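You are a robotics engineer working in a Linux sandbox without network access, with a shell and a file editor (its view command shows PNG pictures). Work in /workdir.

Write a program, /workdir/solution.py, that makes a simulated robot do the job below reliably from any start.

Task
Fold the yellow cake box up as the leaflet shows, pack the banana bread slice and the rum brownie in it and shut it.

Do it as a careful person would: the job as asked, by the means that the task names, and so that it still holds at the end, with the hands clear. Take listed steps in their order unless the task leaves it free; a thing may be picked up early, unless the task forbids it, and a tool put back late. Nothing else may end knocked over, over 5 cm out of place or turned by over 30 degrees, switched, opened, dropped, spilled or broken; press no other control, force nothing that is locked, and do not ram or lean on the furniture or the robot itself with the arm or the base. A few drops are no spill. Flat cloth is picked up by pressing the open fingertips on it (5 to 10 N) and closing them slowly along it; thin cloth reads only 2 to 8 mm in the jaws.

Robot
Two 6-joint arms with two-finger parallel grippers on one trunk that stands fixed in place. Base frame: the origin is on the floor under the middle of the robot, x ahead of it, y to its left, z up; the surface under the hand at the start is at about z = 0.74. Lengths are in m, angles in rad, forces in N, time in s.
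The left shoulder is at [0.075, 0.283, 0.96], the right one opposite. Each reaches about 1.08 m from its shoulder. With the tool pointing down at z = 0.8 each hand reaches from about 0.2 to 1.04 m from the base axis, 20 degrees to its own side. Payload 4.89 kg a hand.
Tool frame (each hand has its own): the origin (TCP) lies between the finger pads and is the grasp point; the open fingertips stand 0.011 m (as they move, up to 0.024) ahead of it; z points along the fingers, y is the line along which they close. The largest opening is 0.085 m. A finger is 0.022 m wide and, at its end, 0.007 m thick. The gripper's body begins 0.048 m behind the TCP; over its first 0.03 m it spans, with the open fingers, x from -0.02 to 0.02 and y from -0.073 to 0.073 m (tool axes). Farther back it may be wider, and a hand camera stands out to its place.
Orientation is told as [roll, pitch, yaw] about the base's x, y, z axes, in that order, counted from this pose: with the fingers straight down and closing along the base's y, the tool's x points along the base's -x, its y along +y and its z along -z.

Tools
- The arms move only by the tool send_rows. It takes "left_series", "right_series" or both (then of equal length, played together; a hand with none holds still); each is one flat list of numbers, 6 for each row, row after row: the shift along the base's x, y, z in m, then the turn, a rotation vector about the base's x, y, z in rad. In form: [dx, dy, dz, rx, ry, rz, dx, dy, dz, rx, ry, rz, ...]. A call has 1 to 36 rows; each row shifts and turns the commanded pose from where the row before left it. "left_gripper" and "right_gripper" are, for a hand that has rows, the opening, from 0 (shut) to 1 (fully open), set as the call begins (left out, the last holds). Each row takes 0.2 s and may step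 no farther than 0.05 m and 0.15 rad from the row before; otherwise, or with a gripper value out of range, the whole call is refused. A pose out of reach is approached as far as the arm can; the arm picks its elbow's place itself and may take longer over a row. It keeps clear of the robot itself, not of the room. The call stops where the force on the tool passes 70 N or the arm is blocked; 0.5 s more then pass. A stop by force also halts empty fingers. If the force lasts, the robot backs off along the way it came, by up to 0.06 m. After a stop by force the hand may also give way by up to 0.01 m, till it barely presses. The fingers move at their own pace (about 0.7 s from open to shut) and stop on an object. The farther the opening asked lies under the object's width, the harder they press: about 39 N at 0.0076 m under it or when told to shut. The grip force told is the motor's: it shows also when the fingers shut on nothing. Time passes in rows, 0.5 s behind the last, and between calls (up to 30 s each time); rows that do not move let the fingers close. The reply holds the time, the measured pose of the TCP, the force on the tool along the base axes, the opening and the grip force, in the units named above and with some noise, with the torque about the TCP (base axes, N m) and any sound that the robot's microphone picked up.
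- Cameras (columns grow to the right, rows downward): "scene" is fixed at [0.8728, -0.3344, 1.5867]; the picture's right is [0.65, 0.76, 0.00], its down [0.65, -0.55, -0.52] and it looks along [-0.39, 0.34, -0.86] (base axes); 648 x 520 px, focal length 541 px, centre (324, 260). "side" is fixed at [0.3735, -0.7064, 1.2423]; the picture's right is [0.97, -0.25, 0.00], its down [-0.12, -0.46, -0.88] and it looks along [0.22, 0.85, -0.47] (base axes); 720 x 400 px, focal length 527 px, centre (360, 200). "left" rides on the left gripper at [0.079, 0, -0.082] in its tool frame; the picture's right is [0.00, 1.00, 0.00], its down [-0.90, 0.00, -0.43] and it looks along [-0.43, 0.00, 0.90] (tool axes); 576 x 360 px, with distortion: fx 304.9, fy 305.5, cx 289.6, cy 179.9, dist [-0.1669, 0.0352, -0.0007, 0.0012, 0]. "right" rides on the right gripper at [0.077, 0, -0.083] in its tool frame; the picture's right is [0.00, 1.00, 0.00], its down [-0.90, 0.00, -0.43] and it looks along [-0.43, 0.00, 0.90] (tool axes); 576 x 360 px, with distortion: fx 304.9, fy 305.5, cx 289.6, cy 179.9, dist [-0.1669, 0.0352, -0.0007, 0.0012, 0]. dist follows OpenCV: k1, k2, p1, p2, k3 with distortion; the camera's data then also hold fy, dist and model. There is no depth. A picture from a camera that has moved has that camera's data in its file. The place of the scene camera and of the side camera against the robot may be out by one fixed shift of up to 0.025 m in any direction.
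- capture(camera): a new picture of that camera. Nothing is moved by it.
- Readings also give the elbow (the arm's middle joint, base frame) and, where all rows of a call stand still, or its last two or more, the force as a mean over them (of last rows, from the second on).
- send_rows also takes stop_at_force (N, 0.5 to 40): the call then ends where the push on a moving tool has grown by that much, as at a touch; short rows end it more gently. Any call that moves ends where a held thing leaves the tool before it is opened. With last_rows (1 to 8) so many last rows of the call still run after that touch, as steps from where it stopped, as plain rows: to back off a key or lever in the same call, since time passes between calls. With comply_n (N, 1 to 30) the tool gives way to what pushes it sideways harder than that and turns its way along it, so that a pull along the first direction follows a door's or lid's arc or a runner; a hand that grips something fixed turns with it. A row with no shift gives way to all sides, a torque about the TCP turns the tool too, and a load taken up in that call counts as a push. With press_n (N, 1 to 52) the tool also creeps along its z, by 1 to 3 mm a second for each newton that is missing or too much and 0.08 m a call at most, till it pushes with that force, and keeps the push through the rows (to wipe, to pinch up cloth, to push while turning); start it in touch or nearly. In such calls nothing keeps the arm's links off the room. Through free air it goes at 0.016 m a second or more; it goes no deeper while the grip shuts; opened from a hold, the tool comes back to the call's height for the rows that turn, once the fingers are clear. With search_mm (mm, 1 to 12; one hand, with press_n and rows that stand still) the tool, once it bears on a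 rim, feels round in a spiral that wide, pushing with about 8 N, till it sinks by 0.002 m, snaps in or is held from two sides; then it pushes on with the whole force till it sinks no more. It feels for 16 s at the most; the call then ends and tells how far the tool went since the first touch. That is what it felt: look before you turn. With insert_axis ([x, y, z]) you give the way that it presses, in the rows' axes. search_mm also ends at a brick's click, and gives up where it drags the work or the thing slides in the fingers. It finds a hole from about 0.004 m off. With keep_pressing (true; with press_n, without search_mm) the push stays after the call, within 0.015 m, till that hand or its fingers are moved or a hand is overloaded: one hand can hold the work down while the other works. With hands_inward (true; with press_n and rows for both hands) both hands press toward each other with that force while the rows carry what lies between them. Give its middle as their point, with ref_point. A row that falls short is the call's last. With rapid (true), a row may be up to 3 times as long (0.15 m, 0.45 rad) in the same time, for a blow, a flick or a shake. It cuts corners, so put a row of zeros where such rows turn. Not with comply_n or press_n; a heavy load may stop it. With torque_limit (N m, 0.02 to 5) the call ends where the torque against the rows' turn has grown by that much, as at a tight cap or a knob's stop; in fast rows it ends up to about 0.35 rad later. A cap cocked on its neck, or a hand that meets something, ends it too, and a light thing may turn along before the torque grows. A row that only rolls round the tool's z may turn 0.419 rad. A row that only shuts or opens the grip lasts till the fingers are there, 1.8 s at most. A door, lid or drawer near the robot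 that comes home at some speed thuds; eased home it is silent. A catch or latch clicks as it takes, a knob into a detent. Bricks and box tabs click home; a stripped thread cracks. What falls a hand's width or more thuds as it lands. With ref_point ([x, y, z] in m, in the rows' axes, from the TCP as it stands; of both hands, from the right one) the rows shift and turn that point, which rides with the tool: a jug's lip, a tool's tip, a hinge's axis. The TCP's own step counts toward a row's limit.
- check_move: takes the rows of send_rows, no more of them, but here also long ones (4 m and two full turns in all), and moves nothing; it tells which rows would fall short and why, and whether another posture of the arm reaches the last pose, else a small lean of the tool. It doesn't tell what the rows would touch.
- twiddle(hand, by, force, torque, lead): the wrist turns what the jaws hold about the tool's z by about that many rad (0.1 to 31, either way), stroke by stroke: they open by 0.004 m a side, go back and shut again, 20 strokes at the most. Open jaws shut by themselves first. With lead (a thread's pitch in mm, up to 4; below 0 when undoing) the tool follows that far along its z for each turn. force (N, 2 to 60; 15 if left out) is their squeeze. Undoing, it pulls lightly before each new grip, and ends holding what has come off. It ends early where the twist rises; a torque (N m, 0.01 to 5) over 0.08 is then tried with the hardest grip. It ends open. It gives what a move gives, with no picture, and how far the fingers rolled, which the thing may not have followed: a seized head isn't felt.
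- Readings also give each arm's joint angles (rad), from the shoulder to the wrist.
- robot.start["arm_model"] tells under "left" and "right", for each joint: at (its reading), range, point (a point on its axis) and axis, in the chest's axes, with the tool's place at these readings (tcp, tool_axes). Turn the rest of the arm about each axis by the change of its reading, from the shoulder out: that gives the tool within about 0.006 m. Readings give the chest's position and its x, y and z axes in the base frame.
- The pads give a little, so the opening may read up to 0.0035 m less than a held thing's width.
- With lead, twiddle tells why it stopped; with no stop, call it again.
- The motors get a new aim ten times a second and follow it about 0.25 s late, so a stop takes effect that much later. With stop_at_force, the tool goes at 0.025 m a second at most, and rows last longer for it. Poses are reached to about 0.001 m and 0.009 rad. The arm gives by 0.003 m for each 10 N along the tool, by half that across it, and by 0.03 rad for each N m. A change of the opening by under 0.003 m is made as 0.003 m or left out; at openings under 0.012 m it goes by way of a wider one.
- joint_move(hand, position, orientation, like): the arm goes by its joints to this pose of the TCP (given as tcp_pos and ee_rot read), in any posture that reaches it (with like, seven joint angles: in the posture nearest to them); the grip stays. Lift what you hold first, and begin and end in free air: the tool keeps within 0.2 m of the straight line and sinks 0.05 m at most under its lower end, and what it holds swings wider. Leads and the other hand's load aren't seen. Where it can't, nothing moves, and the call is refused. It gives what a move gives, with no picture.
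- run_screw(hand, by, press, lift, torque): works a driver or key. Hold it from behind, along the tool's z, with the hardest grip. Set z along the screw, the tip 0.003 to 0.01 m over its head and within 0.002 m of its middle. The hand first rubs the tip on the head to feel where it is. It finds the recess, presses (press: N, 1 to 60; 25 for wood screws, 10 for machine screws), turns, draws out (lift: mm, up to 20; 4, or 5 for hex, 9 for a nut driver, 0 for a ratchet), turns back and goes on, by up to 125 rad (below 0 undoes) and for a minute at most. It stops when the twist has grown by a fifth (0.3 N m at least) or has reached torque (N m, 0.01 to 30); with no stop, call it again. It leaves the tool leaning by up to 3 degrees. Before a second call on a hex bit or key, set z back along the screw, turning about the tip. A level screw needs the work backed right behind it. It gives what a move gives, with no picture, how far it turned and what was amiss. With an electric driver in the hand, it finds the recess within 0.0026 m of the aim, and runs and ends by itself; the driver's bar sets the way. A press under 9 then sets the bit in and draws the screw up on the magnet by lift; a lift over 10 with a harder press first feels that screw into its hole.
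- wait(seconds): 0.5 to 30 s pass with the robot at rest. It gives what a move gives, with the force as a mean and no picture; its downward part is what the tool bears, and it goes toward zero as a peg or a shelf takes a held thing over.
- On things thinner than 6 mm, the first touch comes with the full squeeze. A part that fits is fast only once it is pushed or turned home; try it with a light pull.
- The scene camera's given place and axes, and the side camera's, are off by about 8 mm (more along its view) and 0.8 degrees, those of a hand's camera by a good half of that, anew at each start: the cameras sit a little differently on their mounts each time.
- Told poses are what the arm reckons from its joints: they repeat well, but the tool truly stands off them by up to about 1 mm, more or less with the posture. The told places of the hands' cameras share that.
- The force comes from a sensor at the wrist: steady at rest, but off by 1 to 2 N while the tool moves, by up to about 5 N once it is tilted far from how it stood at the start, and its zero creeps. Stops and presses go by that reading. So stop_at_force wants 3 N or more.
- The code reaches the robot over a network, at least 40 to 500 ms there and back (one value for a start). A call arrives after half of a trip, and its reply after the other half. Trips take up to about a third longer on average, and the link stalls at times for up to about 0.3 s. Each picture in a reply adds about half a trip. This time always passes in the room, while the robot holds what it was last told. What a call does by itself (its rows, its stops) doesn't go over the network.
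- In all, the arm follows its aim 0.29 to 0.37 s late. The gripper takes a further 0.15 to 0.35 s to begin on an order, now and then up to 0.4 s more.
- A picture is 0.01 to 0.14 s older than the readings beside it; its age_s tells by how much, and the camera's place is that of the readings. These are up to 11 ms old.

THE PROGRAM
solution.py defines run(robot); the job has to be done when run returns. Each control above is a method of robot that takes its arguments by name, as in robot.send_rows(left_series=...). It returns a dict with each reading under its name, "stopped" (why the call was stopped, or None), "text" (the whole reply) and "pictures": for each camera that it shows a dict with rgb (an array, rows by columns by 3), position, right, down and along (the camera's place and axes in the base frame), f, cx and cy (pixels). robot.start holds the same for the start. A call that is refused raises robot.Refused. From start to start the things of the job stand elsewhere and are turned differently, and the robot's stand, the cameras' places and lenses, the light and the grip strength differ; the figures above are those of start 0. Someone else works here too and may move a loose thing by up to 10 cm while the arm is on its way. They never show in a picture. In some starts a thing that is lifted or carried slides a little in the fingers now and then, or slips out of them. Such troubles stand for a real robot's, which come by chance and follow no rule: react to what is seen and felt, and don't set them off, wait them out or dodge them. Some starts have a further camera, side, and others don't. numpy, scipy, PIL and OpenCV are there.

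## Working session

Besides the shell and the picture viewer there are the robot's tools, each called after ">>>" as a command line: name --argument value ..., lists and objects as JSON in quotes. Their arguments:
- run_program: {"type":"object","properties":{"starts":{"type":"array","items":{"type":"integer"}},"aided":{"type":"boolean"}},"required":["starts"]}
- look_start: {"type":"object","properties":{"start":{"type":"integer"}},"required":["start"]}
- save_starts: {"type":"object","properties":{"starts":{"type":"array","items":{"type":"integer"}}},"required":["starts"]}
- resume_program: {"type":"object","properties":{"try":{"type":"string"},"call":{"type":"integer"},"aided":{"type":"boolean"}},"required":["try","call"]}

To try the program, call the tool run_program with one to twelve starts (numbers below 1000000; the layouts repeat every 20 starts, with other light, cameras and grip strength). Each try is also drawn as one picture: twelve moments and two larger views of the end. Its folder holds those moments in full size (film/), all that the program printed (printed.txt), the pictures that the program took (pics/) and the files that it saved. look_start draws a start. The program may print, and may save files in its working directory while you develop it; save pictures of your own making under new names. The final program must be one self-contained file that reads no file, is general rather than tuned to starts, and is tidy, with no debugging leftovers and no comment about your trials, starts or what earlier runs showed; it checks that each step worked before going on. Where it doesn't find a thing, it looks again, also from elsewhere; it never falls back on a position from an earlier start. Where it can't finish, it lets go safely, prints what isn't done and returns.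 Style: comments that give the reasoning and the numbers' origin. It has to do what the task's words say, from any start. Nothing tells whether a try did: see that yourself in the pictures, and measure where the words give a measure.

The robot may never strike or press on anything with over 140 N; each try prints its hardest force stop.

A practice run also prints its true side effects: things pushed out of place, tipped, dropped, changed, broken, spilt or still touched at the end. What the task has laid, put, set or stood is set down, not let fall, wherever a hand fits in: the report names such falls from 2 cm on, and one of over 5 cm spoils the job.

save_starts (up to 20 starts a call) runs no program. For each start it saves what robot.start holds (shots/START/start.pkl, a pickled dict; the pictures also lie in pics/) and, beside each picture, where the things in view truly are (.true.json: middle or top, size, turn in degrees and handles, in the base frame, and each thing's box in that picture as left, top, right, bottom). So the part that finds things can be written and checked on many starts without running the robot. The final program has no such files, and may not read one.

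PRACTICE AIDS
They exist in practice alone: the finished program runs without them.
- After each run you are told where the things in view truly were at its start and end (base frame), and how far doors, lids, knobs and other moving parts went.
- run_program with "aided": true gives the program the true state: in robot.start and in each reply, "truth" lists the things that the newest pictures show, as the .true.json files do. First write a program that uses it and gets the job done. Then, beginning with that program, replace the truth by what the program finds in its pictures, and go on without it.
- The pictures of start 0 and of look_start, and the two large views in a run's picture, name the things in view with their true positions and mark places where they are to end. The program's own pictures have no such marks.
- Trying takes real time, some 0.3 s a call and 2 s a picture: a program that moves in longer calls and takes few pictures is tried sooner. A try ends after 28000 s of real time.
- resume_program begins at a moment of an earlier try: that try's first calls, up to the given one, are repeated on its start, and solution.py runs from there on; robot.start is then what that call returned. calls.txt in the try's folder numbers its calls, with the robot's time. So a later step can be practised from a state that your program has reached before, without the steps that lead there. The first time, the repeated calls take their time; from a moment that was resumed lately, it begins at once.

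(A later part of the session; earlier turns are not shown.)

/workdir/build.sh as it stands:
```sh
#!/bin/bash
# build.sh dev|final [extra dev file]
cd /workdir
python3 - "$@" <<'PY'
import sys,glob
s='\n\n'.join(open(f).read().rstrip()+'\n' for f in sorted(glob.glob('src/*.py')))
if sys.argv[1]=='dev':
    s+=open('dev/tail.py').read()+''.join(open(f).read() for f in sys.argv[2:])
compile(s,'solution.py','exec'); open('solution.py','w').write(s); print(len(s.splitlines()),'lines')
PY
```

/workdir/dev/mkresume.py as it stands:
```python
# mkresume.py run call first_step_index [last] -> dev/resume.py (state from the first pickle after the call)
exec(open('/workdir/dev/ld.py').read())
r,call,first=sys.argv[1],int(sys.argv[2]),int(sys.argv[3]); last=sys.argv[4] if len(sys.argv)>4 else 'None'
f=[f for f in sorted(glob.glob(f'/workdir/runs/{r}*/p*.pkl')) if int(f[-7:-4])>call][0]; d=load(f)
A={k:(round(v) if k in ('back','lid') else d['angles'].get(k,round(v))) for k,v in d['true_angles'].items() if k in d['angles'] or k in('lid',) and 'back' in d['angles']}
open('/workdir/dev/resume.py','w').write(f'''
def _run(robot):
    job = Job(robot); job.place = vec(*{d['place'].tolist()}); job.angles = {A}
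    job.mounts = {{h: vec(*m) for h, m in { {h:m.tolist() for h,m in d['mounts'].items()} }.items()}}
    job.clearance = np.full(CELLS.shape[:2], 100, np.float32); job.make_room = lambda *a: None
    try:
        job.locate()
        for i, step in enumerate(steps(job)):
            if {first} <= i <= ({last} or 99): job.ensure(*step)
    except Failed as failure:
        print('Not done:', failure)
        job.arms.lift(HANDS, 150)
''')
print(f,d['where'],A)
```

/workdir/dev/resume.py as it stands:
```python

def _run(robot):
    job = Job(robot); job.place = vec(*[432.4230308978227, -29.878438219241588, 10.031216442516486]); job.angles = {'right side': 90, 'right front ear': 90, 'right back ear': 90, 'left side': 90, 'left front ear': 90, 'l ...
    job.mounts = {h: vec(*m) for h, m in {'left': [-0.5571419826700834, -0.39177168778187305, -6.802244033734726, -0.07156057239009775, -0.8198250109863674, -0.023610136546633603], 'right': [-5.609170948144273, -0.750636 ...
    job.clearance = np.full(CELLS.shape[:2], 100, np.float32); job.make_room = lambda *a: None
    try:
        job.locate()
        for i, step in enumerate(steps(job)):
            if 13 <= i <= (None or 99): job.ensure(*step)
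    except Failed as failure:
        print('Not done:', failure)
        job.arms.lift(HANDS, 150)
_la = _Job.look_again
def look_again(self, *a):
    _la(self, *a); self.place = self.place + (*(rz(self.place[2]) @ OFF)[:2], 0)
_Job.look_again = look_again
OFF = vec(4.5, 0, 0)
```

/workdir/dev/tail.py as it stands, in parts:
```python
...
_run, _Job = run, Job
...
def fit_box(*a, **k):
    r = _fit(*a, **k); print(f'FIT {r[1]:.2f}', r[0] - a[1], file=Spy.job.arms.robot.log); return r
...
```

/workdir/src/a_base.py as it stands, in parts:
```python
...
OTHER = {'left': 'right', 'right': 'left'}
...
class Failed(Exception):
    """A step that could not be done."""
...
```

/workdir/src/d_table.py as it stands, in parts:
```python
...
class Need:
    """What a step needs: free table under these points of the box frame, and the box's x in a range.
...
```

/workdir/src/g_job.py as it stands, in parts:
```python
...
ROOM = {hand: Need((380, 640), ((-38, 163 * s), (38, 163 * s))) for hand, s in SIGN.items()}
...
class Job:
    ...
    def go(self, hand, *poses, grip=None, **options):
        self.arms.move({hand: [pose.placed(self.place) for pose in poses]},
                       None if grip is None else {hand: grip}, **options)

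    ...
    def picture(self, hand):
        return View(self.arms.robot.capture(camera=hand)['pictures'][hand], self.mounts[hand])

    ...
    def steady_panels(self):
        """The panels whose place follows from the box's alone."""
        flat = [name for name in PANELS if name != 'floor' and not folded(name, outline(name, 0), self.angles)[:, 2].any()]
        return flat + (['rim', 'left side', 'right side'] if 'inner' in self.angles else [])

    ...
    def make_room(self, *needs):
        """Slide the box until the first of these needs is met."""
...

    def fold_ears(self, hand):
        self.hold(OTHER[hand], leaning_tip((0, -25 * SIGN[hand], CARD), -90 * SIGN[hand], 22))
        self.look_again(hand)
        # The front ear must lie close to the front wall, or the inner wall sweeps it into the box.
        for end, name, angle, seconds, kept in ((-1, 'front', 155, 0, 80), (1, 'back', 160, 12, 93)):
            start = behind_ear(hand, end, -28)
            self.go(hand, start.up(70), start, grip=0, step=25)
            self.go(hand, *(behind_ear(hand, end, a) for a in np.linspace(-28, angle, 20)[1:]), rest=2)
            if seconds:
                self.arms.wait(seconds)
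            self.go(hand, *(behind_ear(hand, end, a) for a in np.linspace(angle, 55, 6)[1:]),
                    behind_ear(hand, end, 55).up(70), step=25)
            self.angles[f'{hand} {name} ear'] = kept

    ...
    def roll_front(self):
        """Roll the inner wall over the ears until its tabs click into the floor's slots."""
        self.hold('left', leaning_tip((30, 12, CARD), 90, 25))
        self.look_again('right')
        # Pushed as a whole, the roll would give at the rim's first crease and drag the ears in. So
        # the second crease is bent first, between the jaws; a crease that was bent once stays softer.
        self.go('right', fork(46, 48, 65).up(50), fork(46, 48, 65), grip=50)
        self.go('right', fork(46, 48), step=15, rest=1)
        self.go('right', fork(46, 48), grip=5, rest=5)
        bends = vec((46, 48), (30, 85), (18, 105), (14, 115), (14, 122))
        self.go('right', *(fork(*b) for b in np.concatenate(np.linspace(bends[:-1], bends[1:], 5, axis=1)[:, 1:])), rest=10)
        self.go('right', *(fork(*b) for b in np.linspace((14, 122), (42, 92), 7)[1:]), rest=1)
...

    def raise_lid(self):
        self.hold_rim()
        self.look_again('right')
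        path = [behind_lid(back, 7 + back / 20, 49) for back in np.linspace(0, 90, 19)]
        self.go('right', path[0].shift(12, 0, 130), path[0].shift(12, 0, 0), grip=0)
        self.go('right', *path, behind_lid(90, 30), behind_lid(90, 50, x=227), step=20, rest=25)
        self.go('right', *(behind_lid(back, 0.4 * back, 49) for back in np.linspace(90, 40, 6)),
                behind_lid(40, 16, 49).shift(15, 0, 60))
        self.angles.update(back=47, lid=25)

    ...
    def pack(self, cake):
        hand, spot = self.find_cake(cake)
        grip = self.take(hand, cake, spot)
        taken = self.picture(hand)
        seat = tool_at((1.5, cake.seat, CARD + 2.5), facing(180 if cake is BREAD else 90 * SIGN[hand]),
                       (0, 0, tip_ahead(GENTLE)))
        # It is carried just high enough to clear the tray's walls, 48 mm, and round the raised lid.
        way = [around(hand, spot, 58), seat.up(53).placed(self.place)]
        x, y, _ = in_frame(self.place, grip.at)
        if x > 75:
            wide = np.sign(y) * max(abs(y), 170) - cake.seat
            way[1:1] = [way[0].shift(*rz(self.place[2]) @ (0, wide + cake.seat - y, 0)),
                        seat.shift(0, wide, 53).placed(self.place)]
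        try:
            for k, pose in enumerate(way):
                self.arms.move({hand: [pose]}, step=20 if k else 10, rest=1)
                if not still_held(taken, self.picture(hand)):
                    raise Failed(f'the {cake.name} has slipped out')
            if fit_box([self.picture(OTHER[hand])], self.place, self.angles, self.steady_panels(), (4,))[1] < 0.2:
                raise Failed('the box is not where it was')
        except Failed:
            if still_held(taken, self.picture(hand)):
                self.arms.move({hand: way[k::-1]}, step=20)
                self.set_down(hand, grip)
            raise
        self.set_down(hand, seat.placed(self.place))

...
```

>>> run_program --starts '[33,36]' --aided true

```text
start 33: the program ran to its end; ended at 1531 s after 672 calls; force stops 0; side effects: cake brownie broken; picture: runs/065_start33/film.png
truly, at the start (base frame, m): yellow cake box middle [0.496, -0.035, 0.741], turned -59.0 degrees; banana bread slice middle [0.504, 0.252, 0.757], turned 34.0 degrees; yellow cake box inside top [0.497, -0.034, 0.743], turned -59.0 degrees; rum brownie middle [0.509, -0.276, 0.758], turned -83.0 degrees; green cake board middle [0.504, 0.252, 0.744], turned 38.0 degrees; yellow cake box left back ear middle [0.519, 0.106, 0.741], turned to 0.0 degrees (shut 90.0, open 0.0); yellow cake box left lid wing middle [0.603, 0.146, 0.741], turned to 0.0 degrees (shut 90.0, open 0.0); white cake board middle [0.509, -0.276, 0.744], turned -87.0 degrees; yellow cake box left side middle [0.439, 0.058, 0.741], turned to 0.0 degrees (shut 90.0, open 0.0); yellow cake box right front ear middle [0.47, -0.179, 0.741], turned to -0.0 degrees (shut 90.0, open 0.0); yellow cake box right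 side middle [0.553, -0.128, 0.741], turned to 0.0 degrees (shut 90.0, open 0.0); yellow cake box lid middle [0.652, 0.06, 0.741], turned to 0.0 degrees (shut 90.0, open 0.0); yellow cake box back wall middle [0.576, 0.014, 0.741], turned to -0.0 degrees (shut 90.0, open 0.0); yellow cake box lid flap middle [0.724, 0.105, 0.741], turned to 0.0 degrees (shut 90.0, open 0.0); yellow cake box front wall middle [0.415, -0.085, 0.741], turned to -0.0 degrees (shut 90.0, open 0.0); yellow cake box wall top middle [0.393, -0.098, 0.741], turned to -0.0 degrees (shut 90.0, open 0.0)
truly, at the end (base frame, m): yellow cake box middle [0.428, -0.053, 0.741], turned -101.0 degrees; banana bread slice middle [0.433, -0.025, 0.752], turned -8.0 degrees; yellow cake box inside top [0.43, -0.053, 0.743], turned -101.0 degrees; rum brownie middle [0.372, -0.071, 0.768], turned -102.0 degrees; yellow cake box wall top middle [0.361, -0.04, 0.786], turned to 91.3 degrees (shut 90.0, open 0.0); yellow cake box left lid wing middle [0.555, 0.005, 0.844], turned to 97.2 degrees (shut 90.0, open 0.0); yellow cake box left side middle [0.444, 0.032, 0.764], turned to 89.5 degrees (shut 90.0, open 0.0); yellow cake box lid middle [0.555, -0.076, 0.835], turned to 24.0 degrees (shut 90.0, open 0.0); yellow cake box inner wall middle [0.365, -0.041, 0.764], turned to 87.7 degrees (shut 90.0, open 0.0); yellow cake box left back ear middle [0.505, -0.005, 0.764], turned to 94.0 degrees (shut 90.0, open 0.0); yellow cake box left front ear middle [0.372, 0.017, 0.764], turned to 89.6 degrees (shut 90.0, open 0.0); yellow cake box front wall middle [0.358, -0.04, 0.764], turned to 89.3 degrees (shut 90.0, open 0.0); yellow cake box lid flap middle [0.571, -0.079, 0.913], turned to 48.3 degrees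 (shut 90.0, open 0.0); yellow cake box back wall middle [0.515, -0.069, 0.757], turned to 44.2 degrees (shut 90.0, open 0.0); yellow cake box right lid wing middle [0.526, -0.152, 0.844], turned to 96.6 degrees (shut 90.0, open 0.0); yellow cake box right front ear middle [0.35, -0.097, 0.764], turned to 89.6 degrees (shut 90.0, open 0.0)
truly, parts that move: yellow cake box left back ear turns from 90 (shut) to 0 (open) degrees: 0 at the start, -10.6 to 158.1 on the way, 94 at the end; yellow cake box left lid wing turns from 90 (shut) to 0 (open) degrees: 0 at the start, 0 to 163.3 on the way, 97.2 at the end; yellow cake box left side turns from 90 (shut) to 0 (open) degrees: 0 at the start, 0 to 139.5 on the way, 89.5 at the end; yellow cake box right front ear turns from 90 (shut) to 0 (open) degrees: -0 at the start, -7.1 to 152.1 on the way, 89.6 at the end; yellow cake box right side turns from 90 (shut) to 0 (open) degrees: 0 at the start, 0 to 137.8 on the way, 89.5 at the end; yellow cake box lid turns from 90 (shut) to 0 (open) degrees: 0 at the start, -0.1 to 49.1 on the way, 24 at the end; yellow cake box back wall turns from 90 (shut) to 0 (open) degrees: -0 at the start, -0.6 to 86 on the way, 44.2 at the end; yellow cake box lid flap turns from 90 (shut) to 0 (open) degrees: 0 at the start, 0 to 95.4 on the way, 48.3 at the end
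fold the right side: the box is not where it was
fold the right side: not yet done
fold the left ears: stopped in row 7 (right hand): the force on the tool changed by as much as was asked; the commanded pose now lies on the row's line, as far along as the tool got
fold the left ears: not yet done
raise the front wall: the box is not where it was
raise the front wall: not yet done
roll the front wall: the box is not where it was
roll the front wall: not yet done
fold the flap: the box is not where it was
fold the flap: not yet done
fold the right wing: the box is not where it was
fold the right wing: not yet done
fold the left wing: the box is not where it was
fold the left wing: not yet done
raise the lid: the box is not under the hand
raise the lid: not yet done
pack the banana bread slice: the box is not where it was
pack the banana bread slice: not yet done
pack the rum brownie: not yet done
pack the rum brownie: the rum brownie is not to be seen
pack the rum brownie: not yet done
pack the rum brownie: the rum brownie is not to be seen
pack the rum brownie: not yet done
pack the rum brownie: the rum brownie is not to be seen
pack the rum brownie: not yet done
Giving up: pack the rum brownie. Not done: pack the rum brownie, shut the lid
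672 calls BW=44 FW=90 IW=87 LBE=95 LF=48 LFE=90 LLW=97 LS=90 Ld=24 RBE=94 RFE=90 RLW=97 RS=90 WT=91

start 36: the program ran to its end; ended at 1377 s after 644 calls; force stops 0; side effects: none; picture: runs/065_start36/film.png
truly, at the start (base frame, m): yellow cake box middle [0.43, 0.012, 0.741], turned -85.0 degrees; banana bread slice middle [0.487, 0.24, 0.757], turned -15.0 degrees; yellow cake box inside top [0.432, 0.012, 0.743], turned -85.0 degrees; rum brownie middle [0.452, -0.209, 0.758], turned -7.0 degrees; white cake board middle [0.452, -0.209, 0.744], turned -11.0 degrees; yellow cake box right back ear middle [0.533, -0.088, 0.741], turned to 0.0 degrees (shut 90.0, open 0.0); yellow cake box right lid wing middle [0.624, -0.07, 0.741], turned to 0.0 degrees (shut 90.0, open 0.0); yellow cake box right side middle [0.44, -0.097, 0.741], turned to 0.0 degrees (shut 90.0, open 0.0); green cake board middle [0.487, 0.24, 0.744], turned -11.0 degrees; yellow cake box left lid wing middle [0.607, 0.127, 0.741], turned to 0.0 degrees (shut 90.0, open 0.0); yellow cake box back wall middle [0.524, 0.02, 0.741], turned to -0.0 degrees (shut 90.0, open 0.0); yellow cake box lid middle [0.613, 0.028, 0.741], turned to 0.0 degrees (shut 90.0, open 0.0); yellow cake box right front ear middle [0.344, -0.105, 0.741], turned to -0.0 degrees (shut 90.0, open 0.0); yellow cake box left back ear middle [0.514, 0.129, 0.741], turned to 0.0 degrees (shut 90.0, open 0.0); yellow cake box lid flap middle [0.697, 0.035, 0.741], turned to 0.0 degrees (shut 90.0, open 0.0); box leaflet middle [0.815, 0.04, 0.873], turned -81.0 degrees
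truly, at the end (base frame, m): yellow cake box middle [0.396, 0.016, 0.741], turned -83.0 degrees; banana bread slice middle [0.395, 0.04, 0.752], turned 7.0 degrees; yellow cake box inside top [0.398, 0.016, 0.743], turned -83.0 degrees; rum brownie middle [0.402, -0.022, 0.753], turned 96.0 degrees; yellow cake box right lid wing middle [0.41, -0.063, 0.77], turned to 95.3 degrees (shut 90.0, open 0.0); yellow cake box left lid wing middle [0.391, 0.096, 0.77], turned to 96.4 degrees (shut 90.0, open 0.0); yellow cake box left side middle [0.386, 0.102, 0.764], turned to 89.3 degrees (shut 90.0, open 0.0); yellow cake box right side middle [0.407, -0.07, 0.764], turned to 89.3 degrees (shut 90.0, open 0.0); white cake board middle [0.452, -0.209, 0.744], turned -11.0 degrees; yellow cake box left back ear middle [0.457, 0.085, 0.764], turned to 89.3 degrees (shut 90.0, open 0.0); yellow cake box right back ear middle [0.472, -0.037, 0.764], turned to 89.3 degrees (shut 90.0, open 0.0); green cake board middle [0.487, 0.241, 0.744], turned -12.0 degrees; yellow cake box lid middle [0.403, 0.017, 0.786], turned to 92.8 degrees (shut 90.0, open 0.0); yellow cake box right front ear middle [0.335, -0.05, 0.764], turned to 89.6 degrees (shut 90.0, open 0.0); yellow cake box left front ear middle [0.321, 0.065, 0.764], turned to 89.6 degrees (shut 90.0, open 0.0); yellow cake box wall top middle [0.328, 0.008, 0.787], turned to 89.5 degrees (shut 90.0, open 0.0)
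truly, parts that move: yellow cake box right back ear turns from 90 (shut) to 0 (open) degrees: 0 at the start, -8.6 to 158.9 on the way, 89.3 at the end; yellow cake box right lid wing turns from 90 (shut) to 0 (open) degrees: 0 at the start, 0 to 161.1 on the way, 95.3 at the end; yellow cake box right side turns from 90 (shut) to 0 (open) degrees: 0 at the start, 0 to 138.5 on the way, 89.3 at the end; yellow cake box left lid wing turns from 90 (shut) to 0 (open) degrees: 0 at the start, 0 to 162.8 on the way, 96.4 at the end; yellow cake box back wall turns from 90 (shut) to 0 (open) degrees: -0 at the start, -0.1 to 90.6 on the way, 87.2 at the end; yellow cake box lid turns from 90 (shut) to 0 (open) degrees: 0 at the start, -0.1 to 92.8 on the way, 92.8 at the end; yellow cake box right front ear turns from 90 (shut) to 0 (open) degrees: -0 at the start, -8.6 to 153.6 on the way, 89.6 at the end; yellow cake box left back ear turns from 90 (shut) to 0 (open) degrees: 0 at the start, -8.8 to 157.6 on the way, 89.3 at the end
fold the left ears: the box is not where it was
fold the left ears: not yet done
fold the right ears: the box is not where it was
fold the right ears: not yet done
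roll the front wall: the box is not where it was
roll the front wall: not yet done
fold the back wall: the box is not where it was
fold the back wall: not yet done
fold the flap: the box is not where it was
fold the flap: not yet done
fold the right wing: the box is not where it was
fold the right wing: not yet done
fold the left wing: the box is not where it was
fold the left wing: not yet done
raise the lid: the box is not where it was
raise the lid: not yet done
pack the banana bread slice: the box is not where it was
pack the banana bread slice: not yet done
pack the rum brownie: the box is not where it was
pack the rum brownie: not yet done
shut the lid: the left hand could not reach its place
shut the lid: not yet done
644 calls BW=87 FW=89 IW=90 LBE=90 LF=87 LFE=90 LLW=96 LS=89 Ld=93 RBE=90 RFE=90 RLW=96 RS=89 WT=90
```

```bash
cd /workdir && grep -n "SHOVE pack the rum" runs/065_start33/log.txt; awk '/SHOVE pack the rum/{f=1} f' runs/065_start33/log.txt | head -50 | cut -c1-200
```

```text
644:SHOVE pack the rum brownie [-41.2  10.8  -9.5]
SHOVE pack the rum brownie [-41.2  10.8  -9.5]
[546] pack/g/take:1160 r(194 -214 63.7) F(-0 0 0) w64/0.1 | box=[43. -2. -0.],9,0
[547] pack/g/take:1161 r(194 -214 38.7) F(0 0 -0) w64/0.0 | box=[43. -2. -0.],9,0
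[548] pack/g/take:1163 CAP right place=[360.5 -28.3 -11.4] | box=[43. -2. -0.],9,0
[549] pack/g/take:1166 r(195 -213 13.2) F(0 0 -0) w64/0.2 | box=[43. -2. -0.],9,0
[550] pack/g/take:1170 r(195 -214 7.6) F(-2 -0 11) w65/3.2 | box=[43. -2. -0.],9,0
[551] pack/g/take:1173 r(195 -215 14.8) F(-0 0 -1) w64/0.0 | box=[43. -2. -0.],9,0
[552] pack/g/take:1174 r(194 -214 10.9) F(-0 1 0) w47/1.8 | box=[43. -2. -0.],9,0
[553] pack:1186 CAP right place=[360.5 -28.3 -11.4] | box=[43. -2. -0.],9,0
[554] pack:1198 r(195 -214 58.1) F(0 0 -1) w47/1.6 | box=[43. -2. -0.],9,0 rum@[ 194. -213.   65.],-71,t0
[555] pack:1199 CAP right place=[360.5 -28.3 -11.4] | box=[43. -2. -0.],9,0
[556] pack:1198 r(195 -214 57.7) F(-0 0 -1) w47/1.0 | box=[43. -2. -0.],9,0
[557] pack:1199 CAP right place=[360.5 -28.3 -11.4] | box=[43. -2. -0.],9,0
[558] pack:1198 r(1 -215 58.7) F(-0 0 -0) w47/1.7 | box=[43. -2. -0.],9,0 rum@[   2. -214.   65.],-91,t0
[559] pack:1199 CAP right place=[360.5 -28.3 -11.4] | box=[43. -2. -0.],9,0
[560] pack:1198 r(1 -39 58.3) F(-0 0 -1) w47/1.5 | box=[43. -2. -0.],9,0 rum@[  1. -38.  65.],-91,t0
[561] pack:1199 CAP right place=[360.5 -28.3 -11.4] | box=[43. -2. -0.],9,0
[562] pack:1201 CAP left place=[360.5 -28.3 -11.4] | box=[43. -2. -0.],9,0
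FIT 0.31 [-24.5  -4.8   7.2]
[563] pack/set_down:1178 r(1 -37 24.1) F(-1 -1 2) w55/16.9 STOP stopped in row 5 (right hand): the held thing left the tool; the commanded pose is now the measured one | BW=44 Ld=24 WT=91 ban@[69. 17.
[564] pack/set_down:1178 r(2 -38 23.5) F(-2 2 15) w56/18.5 | box=[ 70. -10.  -0.],1,0 rum@[ 16. -34.  56.],-90,t84
[565] pack/set_down:1179 r(1 -37 14.1) F(-6 5 17) w58/24.6 | WT=92 box=[ 71. -10.  -0.],1,0 rum@[ 16. -34.  47.],-90,t85
[566] pack/set_down:1180 r(1 -38 14.1) F(-0 1 0) w57/0.1 | WT=91 box=[ 71. -11.  -0.],0,0 rum@[ 20. -40.  28.],-91,t90
[567] pack/set_down:1181 r(2 -40 70.8) F(-0 0 -1) w57/0.0 | box=[ 71. -11.  -0.],0,0 rum@[ 20. -40.  28.],-91,t90
[568] locate/stand_back/lift:630 l(19 320 312.0) F(1 -1 -1) w85/0.1 r(2 -41 110.1) F(-0 1 -1) w57/0.0 | box=[ 71. -11.  -0.],0,0 rum@[ 20. -40.  28.],-91,t90
[569] locate/stand_back:806 l(30 182 297.1) F(1 -1 -1) w85/0.1 r(30 -181 297.4) F(-0 0 -1) w85/0.1 | box=[ 71. -11.  -0.],0,0 rum@[ 20. -40.  28.],-91,t90
[570] locate:818 CAP left place=[360.5 -28.3 -11.4] | box=[ 71. -11.  -0.],0,0 rum@[ 20. -40.  28.],-91,t90
[571] locate:818 CAP right place=[360.5 -28.3 -11.4] | box=[ 71. -11.  -0.],0,0 rum@[ 20. -40.  28.],-91,t90
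FIT 0.14 [-16.8  -8.4   0.3]
FIT 0.80 [-10.7   7.1  -1.5]
[572] packed/look_down_on/park:1124 l(31 322 297.2) F(1 -1 0) w85/0.1 | rum@[-51. -28.  28.],-91,t90
[573] packed/look_down_on:1130 r(0 32 219.9) F(-0 -1 -1) w85/0.2 | rum@[-51. -28.  28.],-91,t90
[574] packed/look_down_on/view_from:799 r(0 32 120.0) F(0 -0 -1) w85/0.1 | rum@[-51. -28.  28.],-91,t90
[575] packed/look_down_on/view_from:800 CAP right place=[427.3 -52.9 -10.5] | rum@[-51. -28.  28.],-91,t90
[576] pack/find_cake/view_from:799 r(19 -311 230.6) F(-1 0 -1) w85/0.0 | rum@[-51. -28.  28.],-91,t90
[577] pack/find_cake/view_from:800 CAP right place=[427.3 -52.9 -10.5] | rum@[-51. -28.  28.],-91,t90
[578] pack/find_cake/park:1124 r(30 -321 297.3) F(-0 0 -1) w85/0.2 | rum@[-51. -28.  28.],-91,t90
[579] pack/find_cake/view_from:799 l(20 310 230.0) F(1 -1 0) w85/0.0 | rum@[-51. -28.  28.],-91,t90
[580] pack/find_cake/view_from:800 CAP left place=[427.3 -52.9 -10.5] | rum@[-51. -28.  28.],-91,t90
[581] pack/find_cake/park:1124 l(30 323 297.4) F(0 -1 -0) w85/0.1 | rum@[-51. -28.  28.],-91,t90
[582] pack/find_cake/view_from:799 r(-20 -91 230.2) F(-0 -0 -1) w85/0.1 | rum@[-51. -28.  28.],-91,t90
[583] pack/find_cake/view_from:800 CAP right place=[427.3 -52.9 -10.5] | rum@[-51. -28.  28.],-91,t90
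[584] pack/find_cake/park:1124 r(30 -322 297.0) F(-0 1 -1) w85/0.1 | rum@[-51. -28.  28.],-91,t90
[585] pack/find_cake/view_from:799 l(-19 90 229.4) F(1 -1 0) w85/0.1 | rum@[-51. -28.  28.],-91,t90
[586] pack/find_cake/view_from:800 CAP left place=[427.3 -52.9 -10.5] | rum@[-51. -28.  28.],-91,t90
[587] pack/find_cake/park:1124 l(29 322 297.3) F(1 -1 -1) w85/0.1 | rum@[-51. -28.  28.],-91,t90
[588] pack/find_cake/view_from:799 r(190 -260 230.2) F(-0 -0 -0) w85/0.1 | rum@[-51. -28.  28.],-91,t90
[589] pack/find_cake/view_from:800 CAP right place=[427.3 -52.9 -10.5] | rum@[-51. -28.  28.],-91,t90
[590] pack/find_cake/park:1124 r(30 -322 297.3) F(0 0 -1) w85/0.0 | rum@[-51. -28.  28.],-91,t90
[591] pack/find_cake/view_from:799 l(190 261 230.3) F(1 -1 -0) w85/0.1 | rum@[-51. -28.  28.],-91,t90
```

```bash
cd /workdir && for d in runs/058* runs/063* runs/065*; do echo $d $(grep -A1 -E "^\[[0-9]+\] pack:[0-9]+ CAP" $d/log.txt | grep FIT | tr '\n' ' '); done; grep -E "pack|take" runs/063_start34/log.txt | grep -E "rum@|ban@|STOP" | cut -c1-190 | head -30; grep -E "shut_lid" runs/065_start36/log.txt | head -8 | cut -c1-200;  grep "SHOVE shut" runs/065_start36/log.txt
```

```text
runs/058_start10 FIT 0.79 [-0.7 1.2 0.1] FIT 0.69 [-1.5 -3.1 -0.4]
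runs/058_start19 FIT 0.79 [-0.3 1.1 0.3] FIT 0.67 [-2. -1.3 -0.7]
runs/058_start6 FIT 0.77 [-1.1 2.2 0. ] FIT 0.72 [-0.5 -2.6 0. ]
runs/058_start9 FIT 0.86 [-1.5 2.2 0.2] FIT 0.72 [-0.3 -0.6 -0.1]
runs/063_start31 FIT 0.82 [-1.5 3.2 0.1] FIT 0.67 [ 0. -1. -0.2]
runs/063_start32 FIT 0.86 [-1.7 1.1 0.1] FIT 0.62 [-0.7 -0.2 -0.5]
runs/063_start34 FIT 0.75 [-0.5 3. 0.1] FIT 0.68 [-0.4 -2.5 -0.2]
runs/063_start35 FIT 0.76 [-1.5 1.5 0.1] FIT 0.69 [-0.1 -2.6 -0.2]
runs/063_start37 FIT 0.85 [-0.9 1.3 -0.1] FIT 0.55 [-0.5 -2.3 -0.2]
runs/063_start38 FIT 0.80 [-0.9 0.9 0. ] FIT 0.64 [-0.4 -4. -0. ]
runs/065_start33 FIT 0.00 [0. 0. 0.] FIT 0.74 [-0.5 2.2 0.2] FIT 0.31 [-24.5 -4.8 7.2]
runs/065_start36 FIT 0.10 [ 1.2 -2. 0.1] FIT 0.79 [-1. 0.9 0.1] FIT 0.00 [0. 0. 0.] FIT 0.63 [-0.6 -3. 0.1]
[252] pack:1170 l(80 269 58.3) F(0 -1 -0) w47/0.6 | ban@[ 79. 269.  64.],-49,t0
[256] pack:1170 l(1 268 57.6) F(0 -0 0) w47/1.5 | ban@[ -0. 269.  64.],0,t0
[258] pack:1170 l(1 24 59.2) F(0 0 -0) w47/0.8 | ban@[ 0. 24. 65.],0,t0
[261] pack/set_down:1150 l(1 23 15.3) F(0 -0 1) w47/1.1 | ban@[ 0. 24. 21.],0,t0
[262] pack/set_down:1151 l(2 24 5.7) F(0 -0 1) w47/0.7 | ban@[ 0. 25. 12.],0,t0
[283] pack/take:1146 r(-18 -226 7.7) F(-0 1 3) w47/0.3 STOP stopped in row 6 (right hand): the held thing left the tool; the commanded pose is now the measured one | 
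[303] pack/take:1136 r(-19 -226 39.2) F(-0 1 -0) w64/0.1 | box=[-0. -2. -0.],0,0 rum@[ -48. -233.   18.],168,t0
[325] pack:1170 r(-49 -230 57.2) F(-0 0 -2) w47/0.2 | rum@[ -48. -230.   64.],169,t0
[327] pack:1170 r(2 -39 59.0) F(-1 0 -1) w47/0.9 | rum@[  2. -37.  66.],-90,t0
[330] pack/set_down:1150 r(1 -39 15.9) F(-0 1 -1) w47/1.1 | rum@[  2. -38.  23.],-91,t0
[331] pack/set_down:1151 r(1 -39 5.0) F(-0 1 1) w47/1.1 | rum@[  1. -38.  13.],-90,t0
[615] shut_lid/g/hold:890 l(8 224 222.4) F(-1 -0 1) w0/28.4 | box=[-2. 66. -0.],-11,0
[620] shut_lid/g/hold:890 l(-74 68 110.7) F(-0 -2 2) w0/26.8 | 
[621] shut_lid/g/hold:891 l(-72 68 60.2) F(-0 -2 2) w0/26.8 | 
[622] shut_lid/g/hold:893 l(-73 68 49.7) F(-1 -1 13) w0/26.9 | 
[623] shut_lid/g/hold/press:620 l(-73 68 49.6) F(-2 -1 23) w0/27.0 | 
[624] shut_lid/look_again/view_from:799 r(40 -95 225.3) F(-0 1 0) w85/0.0 | 
[625] shut_lid/look_again/view_from:800 CAP right place=[394.8  15.6   6.8] | 
[626] shut_lid:1103 r(137 -21 150.5) F(-0 -0 -0) w56/0.1 | 
SHOVE shut the lid [ 22.5 -60.9  10.8]
```

```bash
cd /workdir && python3 - <<'PY'
p='src/g_job.py'; s=open(p).read()
def rep(a,b,n=1):
    global s
    assert s.count(a)==n,(a,s.count(a)); s=s.replace(a,b)
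rep('''            if fit_box([self.picture(OTHER[hand])], self.place, self.angles, self.steady_panels(), (4,))[1] < 0.2:
                raise Failed('the box is not where it was')
''','''            # The other hand's slanting view is good to 4 mm, and the carrying hand hides some edges.
            place, share = fit_box([self.picture(OTHER[hand])], self.place, self.angles, self.steady_panels(), (4,))
            if share < 0.35 or np.linalg.norm(place - self.place) > 9:
                raise Failed('the box is not where it was')
''')
rep('''ROOM.update({hand + ' wing\'''','''ROOM.update(ears=Need((380, 640)), roll=Need((415, 640)), lid=Need((380, 510)))
ROOM.update({hand + ' wing\'''')
rep('''    def fold_ears(self, hand):
''','''    def fold_ears(self, hand):
        self.make_room('ears', 'front')
''')
rep('''tabs click into the floor's slots."""
''','''tabs click into the floor's slots."""
        self.make_room('roll')
''')
rep('''    def raise_lid(self):
''','''    def raise_lid(self):
        self.make_room('lid')
''')
open(p,'w').write(s)
PY
grep -E "roll_front|raise_front" runs/063_start35/log.txt | grep -vE "view_from|/hold:" | cut -c1-170; cat dev/show.py
```

```text
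[95] raise_front/hold/press:615 l(31 2 6.7) F(-5 2 23) w0/11.1 | box=[ 0. -2. -0.],-0,0
[98] raise_front/get_under:917 r(-184 -1 8.7) F(0 0 -0) w30/0.0 | box=[ 0. -2. -0.],-0,0
[99] raise_front/get_under:919 r(-184 -2 1.3) F(-2 0 6) w31/0.3 | box=[ 0. -2. -0.],-0,0
[100] raise_front/get_under:925 r(-180 -1 1.2) F(-9 -1 6) w31/0.0 | box=[ 0. -2. -0.],-0,0
[101] raise_front/get_under:932 r(-178 2 2.5) F(-6 -0 3) w31/0.0 | FW=2 IW=2 WT=2 box=[ 1. -2. -0.],-0,0
[102] raise_front:967 r(-122 -0 73.3) F(-2 -1 -3) w29/0.1 | FW=56 IW=8 RFE=80 RS=79 WT=9 box=[ 1. -2. -0.],-0,0
[103] raise_front:967 r(-77 -1 83.0) F(-2 0 -1) w29/0.2 | FW=88 IW=6 LFE=89 RFE=89 WT=7 box=[ 1. -2. -0.],-0,0
[104] raise_front:968 r(-177 1 126.5) F(-0 -1 -2) w29/0.0 | FW=43 IW=1 LFE=82 RFE=79 WT=1 box=[ 1. -2. -0.],-0,0
[111] roll_front/hold/press:615 l(30 2 6.8) F(-5 2 22) w0/11.3 | box=[-0. -2. -0.],-0,0
[114] roll_front:977 r(-159 -5 95.8) F(-0 -2 -3) w50/0.0 | box=[-1. -2. -0.],-0,0
[115] roll_front:978 r(-115 -5 47.5) F(-0 -2 -3) w50/0.0 | box=[-1. -2. -0.],-0,0
[116] roll_front:979 r(-113 -4 45.1) F(-0 -2 -3) w5/0.1 | FW=45 box=[ 0. -2. -0.],-0,0
[117] roll_front:981 r(-118 -4 23.7) F(-3 2 6) w4/0.7 | FW=23 IW=86 WT=12 box=[ 0. -2. -0.],-0,0
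[118] roll_front:982 r(-110 -5 44.6) F(-0 0 -0) w4/0.0 | FW=43 IW=46 WT=1 box=[ 0. -2. -0.],-0,0
[119] roll_front:983 r(-109 -5 47.3) F(-1 0 -0) w45/0.1 | box=[ 0. -2. -0.],-0,0
[120] roll_front:984 r(-109 -5 101.7) F(-0 0 -0) w45/0.0 | box=[ 0. -2. -0.],-0,0
[121] roll_front:989 r(-143 -5 45.8) F(-0 -1 -3) w45/0.2 | box=[ 0. -2. -0.],-0,0
[122] roll_front:992 r(-124 -5 57.0) F(-1 -2 -3) w45/0.0 | FW=49 box=[ 0. -2. -0.],-0,0
[123] roll_front:992 r(-103 -6 61.1) F(-1 -1 -3) w45/0.1 | FW=62 IW=50 RFE=82 RS=78 box=[ 0. -2. -0.],-0,0
[124] roll_front:992 r(-83 -5 60.1) F(-1 -2 -2) w45/0.1 | FW=74 IW=55 LFE=85 RFE=85 WT=3 box=[ 0. -2. -0.],-0,0
[125] roll_front:992 r(-69 -5 54.7) F(-1 -1 -1) w46/0.2 | FW=82 IW=62 LFE=87 RFE=88 WT=5 box=[ 0. -2. -0.],-0,0
[126] roll_front:992 r(-58 -5 49.0) F(-2 -1 -1) w46/0.4 | FW=91 IW=68 LFE=91 RFE=91 WT=6 box=[ 0. -2. -0.],-0,0
[127] roll_front:992 r(-58 -5 43.0) F(-3 -1 5) w46/1.6 | IW=83 WT=9 box=[ 0. -2. -0.],-0,0
[128] roll_front:992 r(-58 -5 41.3) F(1 -1 11) w48/3.2 | IW=94 LS=80 RS=80 box=[ 0. -2. -0.],-0,0
[129] roll_front:992 r(-60 -5 39.0) F(1 -1 11) w48/3.4 | FW=89 IW=101 LFE=90 LS=81 RFE=90 RS=81 WT=11 box=[ 0. -2. -0.],-0,0
[130] roll_front:992 r(-61 -5 34.6) F(3 -0 11) w48/2.8 | IW=108 LS=82 RS=82 WT=13 box=[ 0. -2. -0.],-0,0
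[131] roll_front:992 r(-63 -5 31.2) F(3 0 12) w48/3.7 | IW=112 LS=83 RS=83 WT=16 box=[ 0. -2. -0.],-0,0
[132] roll_front:992 r(-67 -5 27.2) F(4 0 14) w48/3.9 | IW=114 LS=84 RS=84 WT=23 box=[ 0. -2. -0.],-0,0
[133] roll_front:994 r(-58 -5 21.2) F(-1 -0 4) w31/2.1 | IW=116 LS=85 RS=85 WT=24 box=[ 0. -2. -0.],-0,0
[134] roll_front:994 r(-62 -5 17.9) F(1 -1 6) w22/5.5 | FW=90 IW=124 LS=86 RS=86 WT=30 box=[ 0. -2. -0.],-0,0
[135] roll_front:994 r(-64 -5 15.2) F(3 -1 3) w17/8.0 | WT=41 box=[ 0. -2. -0.],-0,0
[136] roll_front/lift:625 l(30 2 76.1) F(-0 -1 0) w0/13.3 | IW=123 WT=44 box=[ 0. -2.  0.],-0,0
[137] roll_front:998 l(-68 53 67.9) F(-0 -1 1) w0/12.4 | box=[ 0. -2.  0.],-0,0
[138] roll_front:999 l(-68 53 58.4) F(-1 -1 3) w0/12.3 | box=[ 0. -2.  0.],-0,0
[139] roll_front/press:615 l(-67 53 56.3) F(-1 -0 18) w0/12.6 STOP stopped in row 5 (right hand): the held thing left the tool; the commanded pose is now the measured one
[140] roll_front/press:615 l(-66 53 55.5) F(-4 -0 32) w0/11.4 | IW=101 LFE=90 WT=71 box=[ 0. -2. -0.],-0,0
[141] roll_front:1001 r(-68 -5 13.0) F(1 1 -0) w9/16.1 heard: click, click | WT=80 box=[ 0. -2.  0.],-0,0
[142] roll_front:1002 r(-68 -5 15.0) F(-1 0 -0) w24/0.1 | IW=98 WT=82 box=[ 0. -2.  0.],-0,0
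exec(open('/workdir/dev/ld.py').read())
# show.py out cols scale run n...
out,cols,sc,run_=sys.argv[1],int(sys.argv[2]),float(sys.argv[3]),sys.argv[4]
ims=[]
for n in sys.argv[5:]:
    d=pickle.load(open(glob.glob(f'/workdir/runs/{run_}*/p{int(n):03d}.pkl')[0],'rb'))
    im=cv2.resize(cv2.imdecode(d['pic']['rgb'],1)[:,:,::-1],(int(576*sc),int(360*sc))); im=np.ascontiguousarray(im); cv2.putText(im,n,(4,16),0,.6,(255,255,255),2); ims.append(im)
while len(ims)%cols: ims.append(ims[0]*0)
cv2.imwrite(out,np.vstack([np.hstack(ims[i:i+cols]) for i in range(0,len(ims),cols)]))
```

```bash
cd /workdir && python3 dev/mkresume.py 063_start35 104 5 6 && cat > dev/fault_roll.py <<'PY'
_roll = _Job.roll_front
def roll_front(self, limits=[10, 17, 26]):
    limit = limits.pop(0) if limits else 999; count = [0]; go = _Job.go
    def g(hand, *a, **k):
        if hand == 'right' or count[0]: count[0] += 1
        if count[0] == limit:
            del self.go; raise Failed('injected')
        go(self, hand, *a, **k)
    self.go = g
    try: _roll(self)
    finally: self.__dict__.pop('go', None)
_Job.roll_front = roll_front
PY
sed -i 's/limits=\[10, 17, 26\]/limits=[9, 16, 24]/' dev/fault_roll.py; ./build.sh dev dev/resume.py dev/fault_roll.py; grep -n "^ *104\b\|^104" runs/063_start35/calls.txt | head -2
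```

```text
/workdir/runs/063_start35/p107.pkl locate:812 {'right side': 89, 'right back ear': 93, 'right front ear': 97, 'left side': 85, 'left back ear': 97, 'left front ear': 97, 'front': 46}
1347 lines
104:104 279.8 s send_rows
```

>>> resume_program --try "063_start35" --call 104 --aided true

```text
start 35: the program ran to its end; ended at 525 s after 121 calls; force stops 0; side effects: none; picture: runs/066_start35/film.png
truly, at the start (base frame, m): yellow cake box middle [0.468, -0.077, 0.741], turned -85.0 degrees; banana bread slice middle [0.511, 0.2, 0.757], turned 173.0 degrees; yellow cake box inside top [0.47, -0.077, 0.743], turned -85.0 degrees; rum brownie middle [0.472, -0.294, 0.758], turned -67.0 degrees; green cake board middle [0.511, 0.2, 0.744], turned 177.0 degrees; yellow cake box left back ear middle [0.552, 0.04, 0.741], turned to 0.0 degrees (shut 90.0, open 0.0); yellow cake box left side middle [0.458, 0.032, 0.741], turned to 0.0 degrees (shut 90.0, open 0.0); yellow cake box left lid wing middle [0.645, 0.038, 0.741], turned to 0.0 degrees (shut 90.0, open 0.0); white cake board middle [0.472, -0.294, 0.744], turned -71.0 degrees; yellow cake box right side middle [0.478, -0.186, 0.741], turned to 0.0 degrees (shut 90.0, open 0.0); yellow cake box right back ear middle [0.571, -0.177, 0.741], turned to 0.0 degrees (shut 90.0, open 0.0); yellow cake box right front ear middle [0.382, -0.194, 0.741], turned to -0.0 degrees (shut 90.0, open 0.0); yellow cake box left front ear middle [0.362, 0.023, 0.741], turned to -0.0 degrees (shut 90.0, open 0.0); yellow cake box back wall middle [0.562, -0.068, 0.741], turned to -0.0 degrees (shut 90.0, open 0.0); yellow cake box lid middle [0.651, -0.06, 0.741], turned to 0.0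 degrees (shut 90.0, open 0.0); yellow cake box right lid wing middle [0.662, -0.159, 0.741], turned to 0.0 degrees (shut 90.0, open 0.0)
truly, at the end (base frame, m): yellow cake box middle [0.527, -0.071, 0.742], turned -90.0 degrees; banana bread slice middle [0.511, 0.2, 0.757], turned 173.0 degrees; yellow cake box inside top [0.529, -0.071, 0.743], turned -90.0 degrees; rum brownie middle [0.472, -0.294, 0.758], turned -67.0 degrees; yellow cake box right side middle [0.528, -0.161, 0.764], turned to 79.3 degrees (shut 90.0, open 0.0); yellow cake box right back ear middle [0.595, -0.136, 0.768], turned to 91.8 degrees (shut 90.0, open 0.0); yellow cake box right front ear middle [0.454, -0.134, 0.769], turned to 78.2 degrees (shut 90.0, open 0.0); yellow cake box left side middle [0.527, 0.021, 0.764], turned to 78.4 degrees (shut 90.0, open 0.0); yellow cake box left front ear middle [0.455, -0.007, 0.769], turned to 81.2 degrees (shut 90.0, open 0.0); green cake board middle [0.511, 0.2, 0.744], turned 177.0 degrees; white cake board middle [0.472, -0.294, 0.744], turned -71.0 degrees; yellow cake box inner wall middle [0.41, -0.071, 0.782], turned to 71.1 degrees (shut 90.0, open 0.0); yellow cake box left back ear middle [0.593, -0.004, 0.769], turned to 95.1 degrees (shut 90.0, open 0.0); yellow cake box wall top middle [0.41, -0.071, 0.759], turned to 4.4 degrees (shut 90.0, open 0.0); yellow cake box front wall middle [0.435, -0.071, 0.749], turned to 20.6 degrees (shut 90.0, open 0.0); yellow cake box back wall middle [0.622, -0.07, 0.742], turned to -0.0 degrees (shut 90.0, open 0.0)
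truly, parts that move: yellow cake box left back ear turns from 90 (shut) to 0 (open) degrees: 0 at the start, -5.8 to 159.7 on the way, 95.1 at the end; yellow cake box left side turns from 90 (shut) to 0 (open) degrees: 0 at the start, 0 to 137.2 on the way, 78.4 at the end; yellow cake box left lid wing turns from 90 (shut) to 0 (open) degrees: 0 at the start, 0 to 0 on the way, 0 at the end; yellow cake box right side turns from 90 (shut) to 0 (open) degrees: 0 at the start, 0 to 141.1 on the way, 79.3 at the end; yellow cake box right back ear turns from 90 (shut) to 0 (open) degrees: 0 at the start, -13.9 to 154.3 on the way, 91.8 at the end; yellow cake box right front ear turns from 90 (shut) to 0 (open) degrees: -0 at the start, -13.9 to 151.4 on the way, 78.2 at the end; yellow cake box left front ear turns from 90 (shut) to 0 (open) degrees: -0 at the start, -5.9 to 156.3 on the way, 81.2 at the end; yellow cake box back wall turns from 90 (shut) to 0 (open) degrees: -0 at the start, -1.1 to 3.1 on the way, -0 at the end
roll the front wall: injected
roll the front wall: not yet done
roll the front wall: injected
roll the front wall: not yet done
roll the front wall: injected
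roll the front wall: not yet done
roll the front wall: not yet done
Not done: roll the front wall
121 calls BW=-0 FW=21 IW=71 LBE=96 LFE=82 LS=78 Ld=-0 RBE=92 RFE=79 RS=80 WT=5
```

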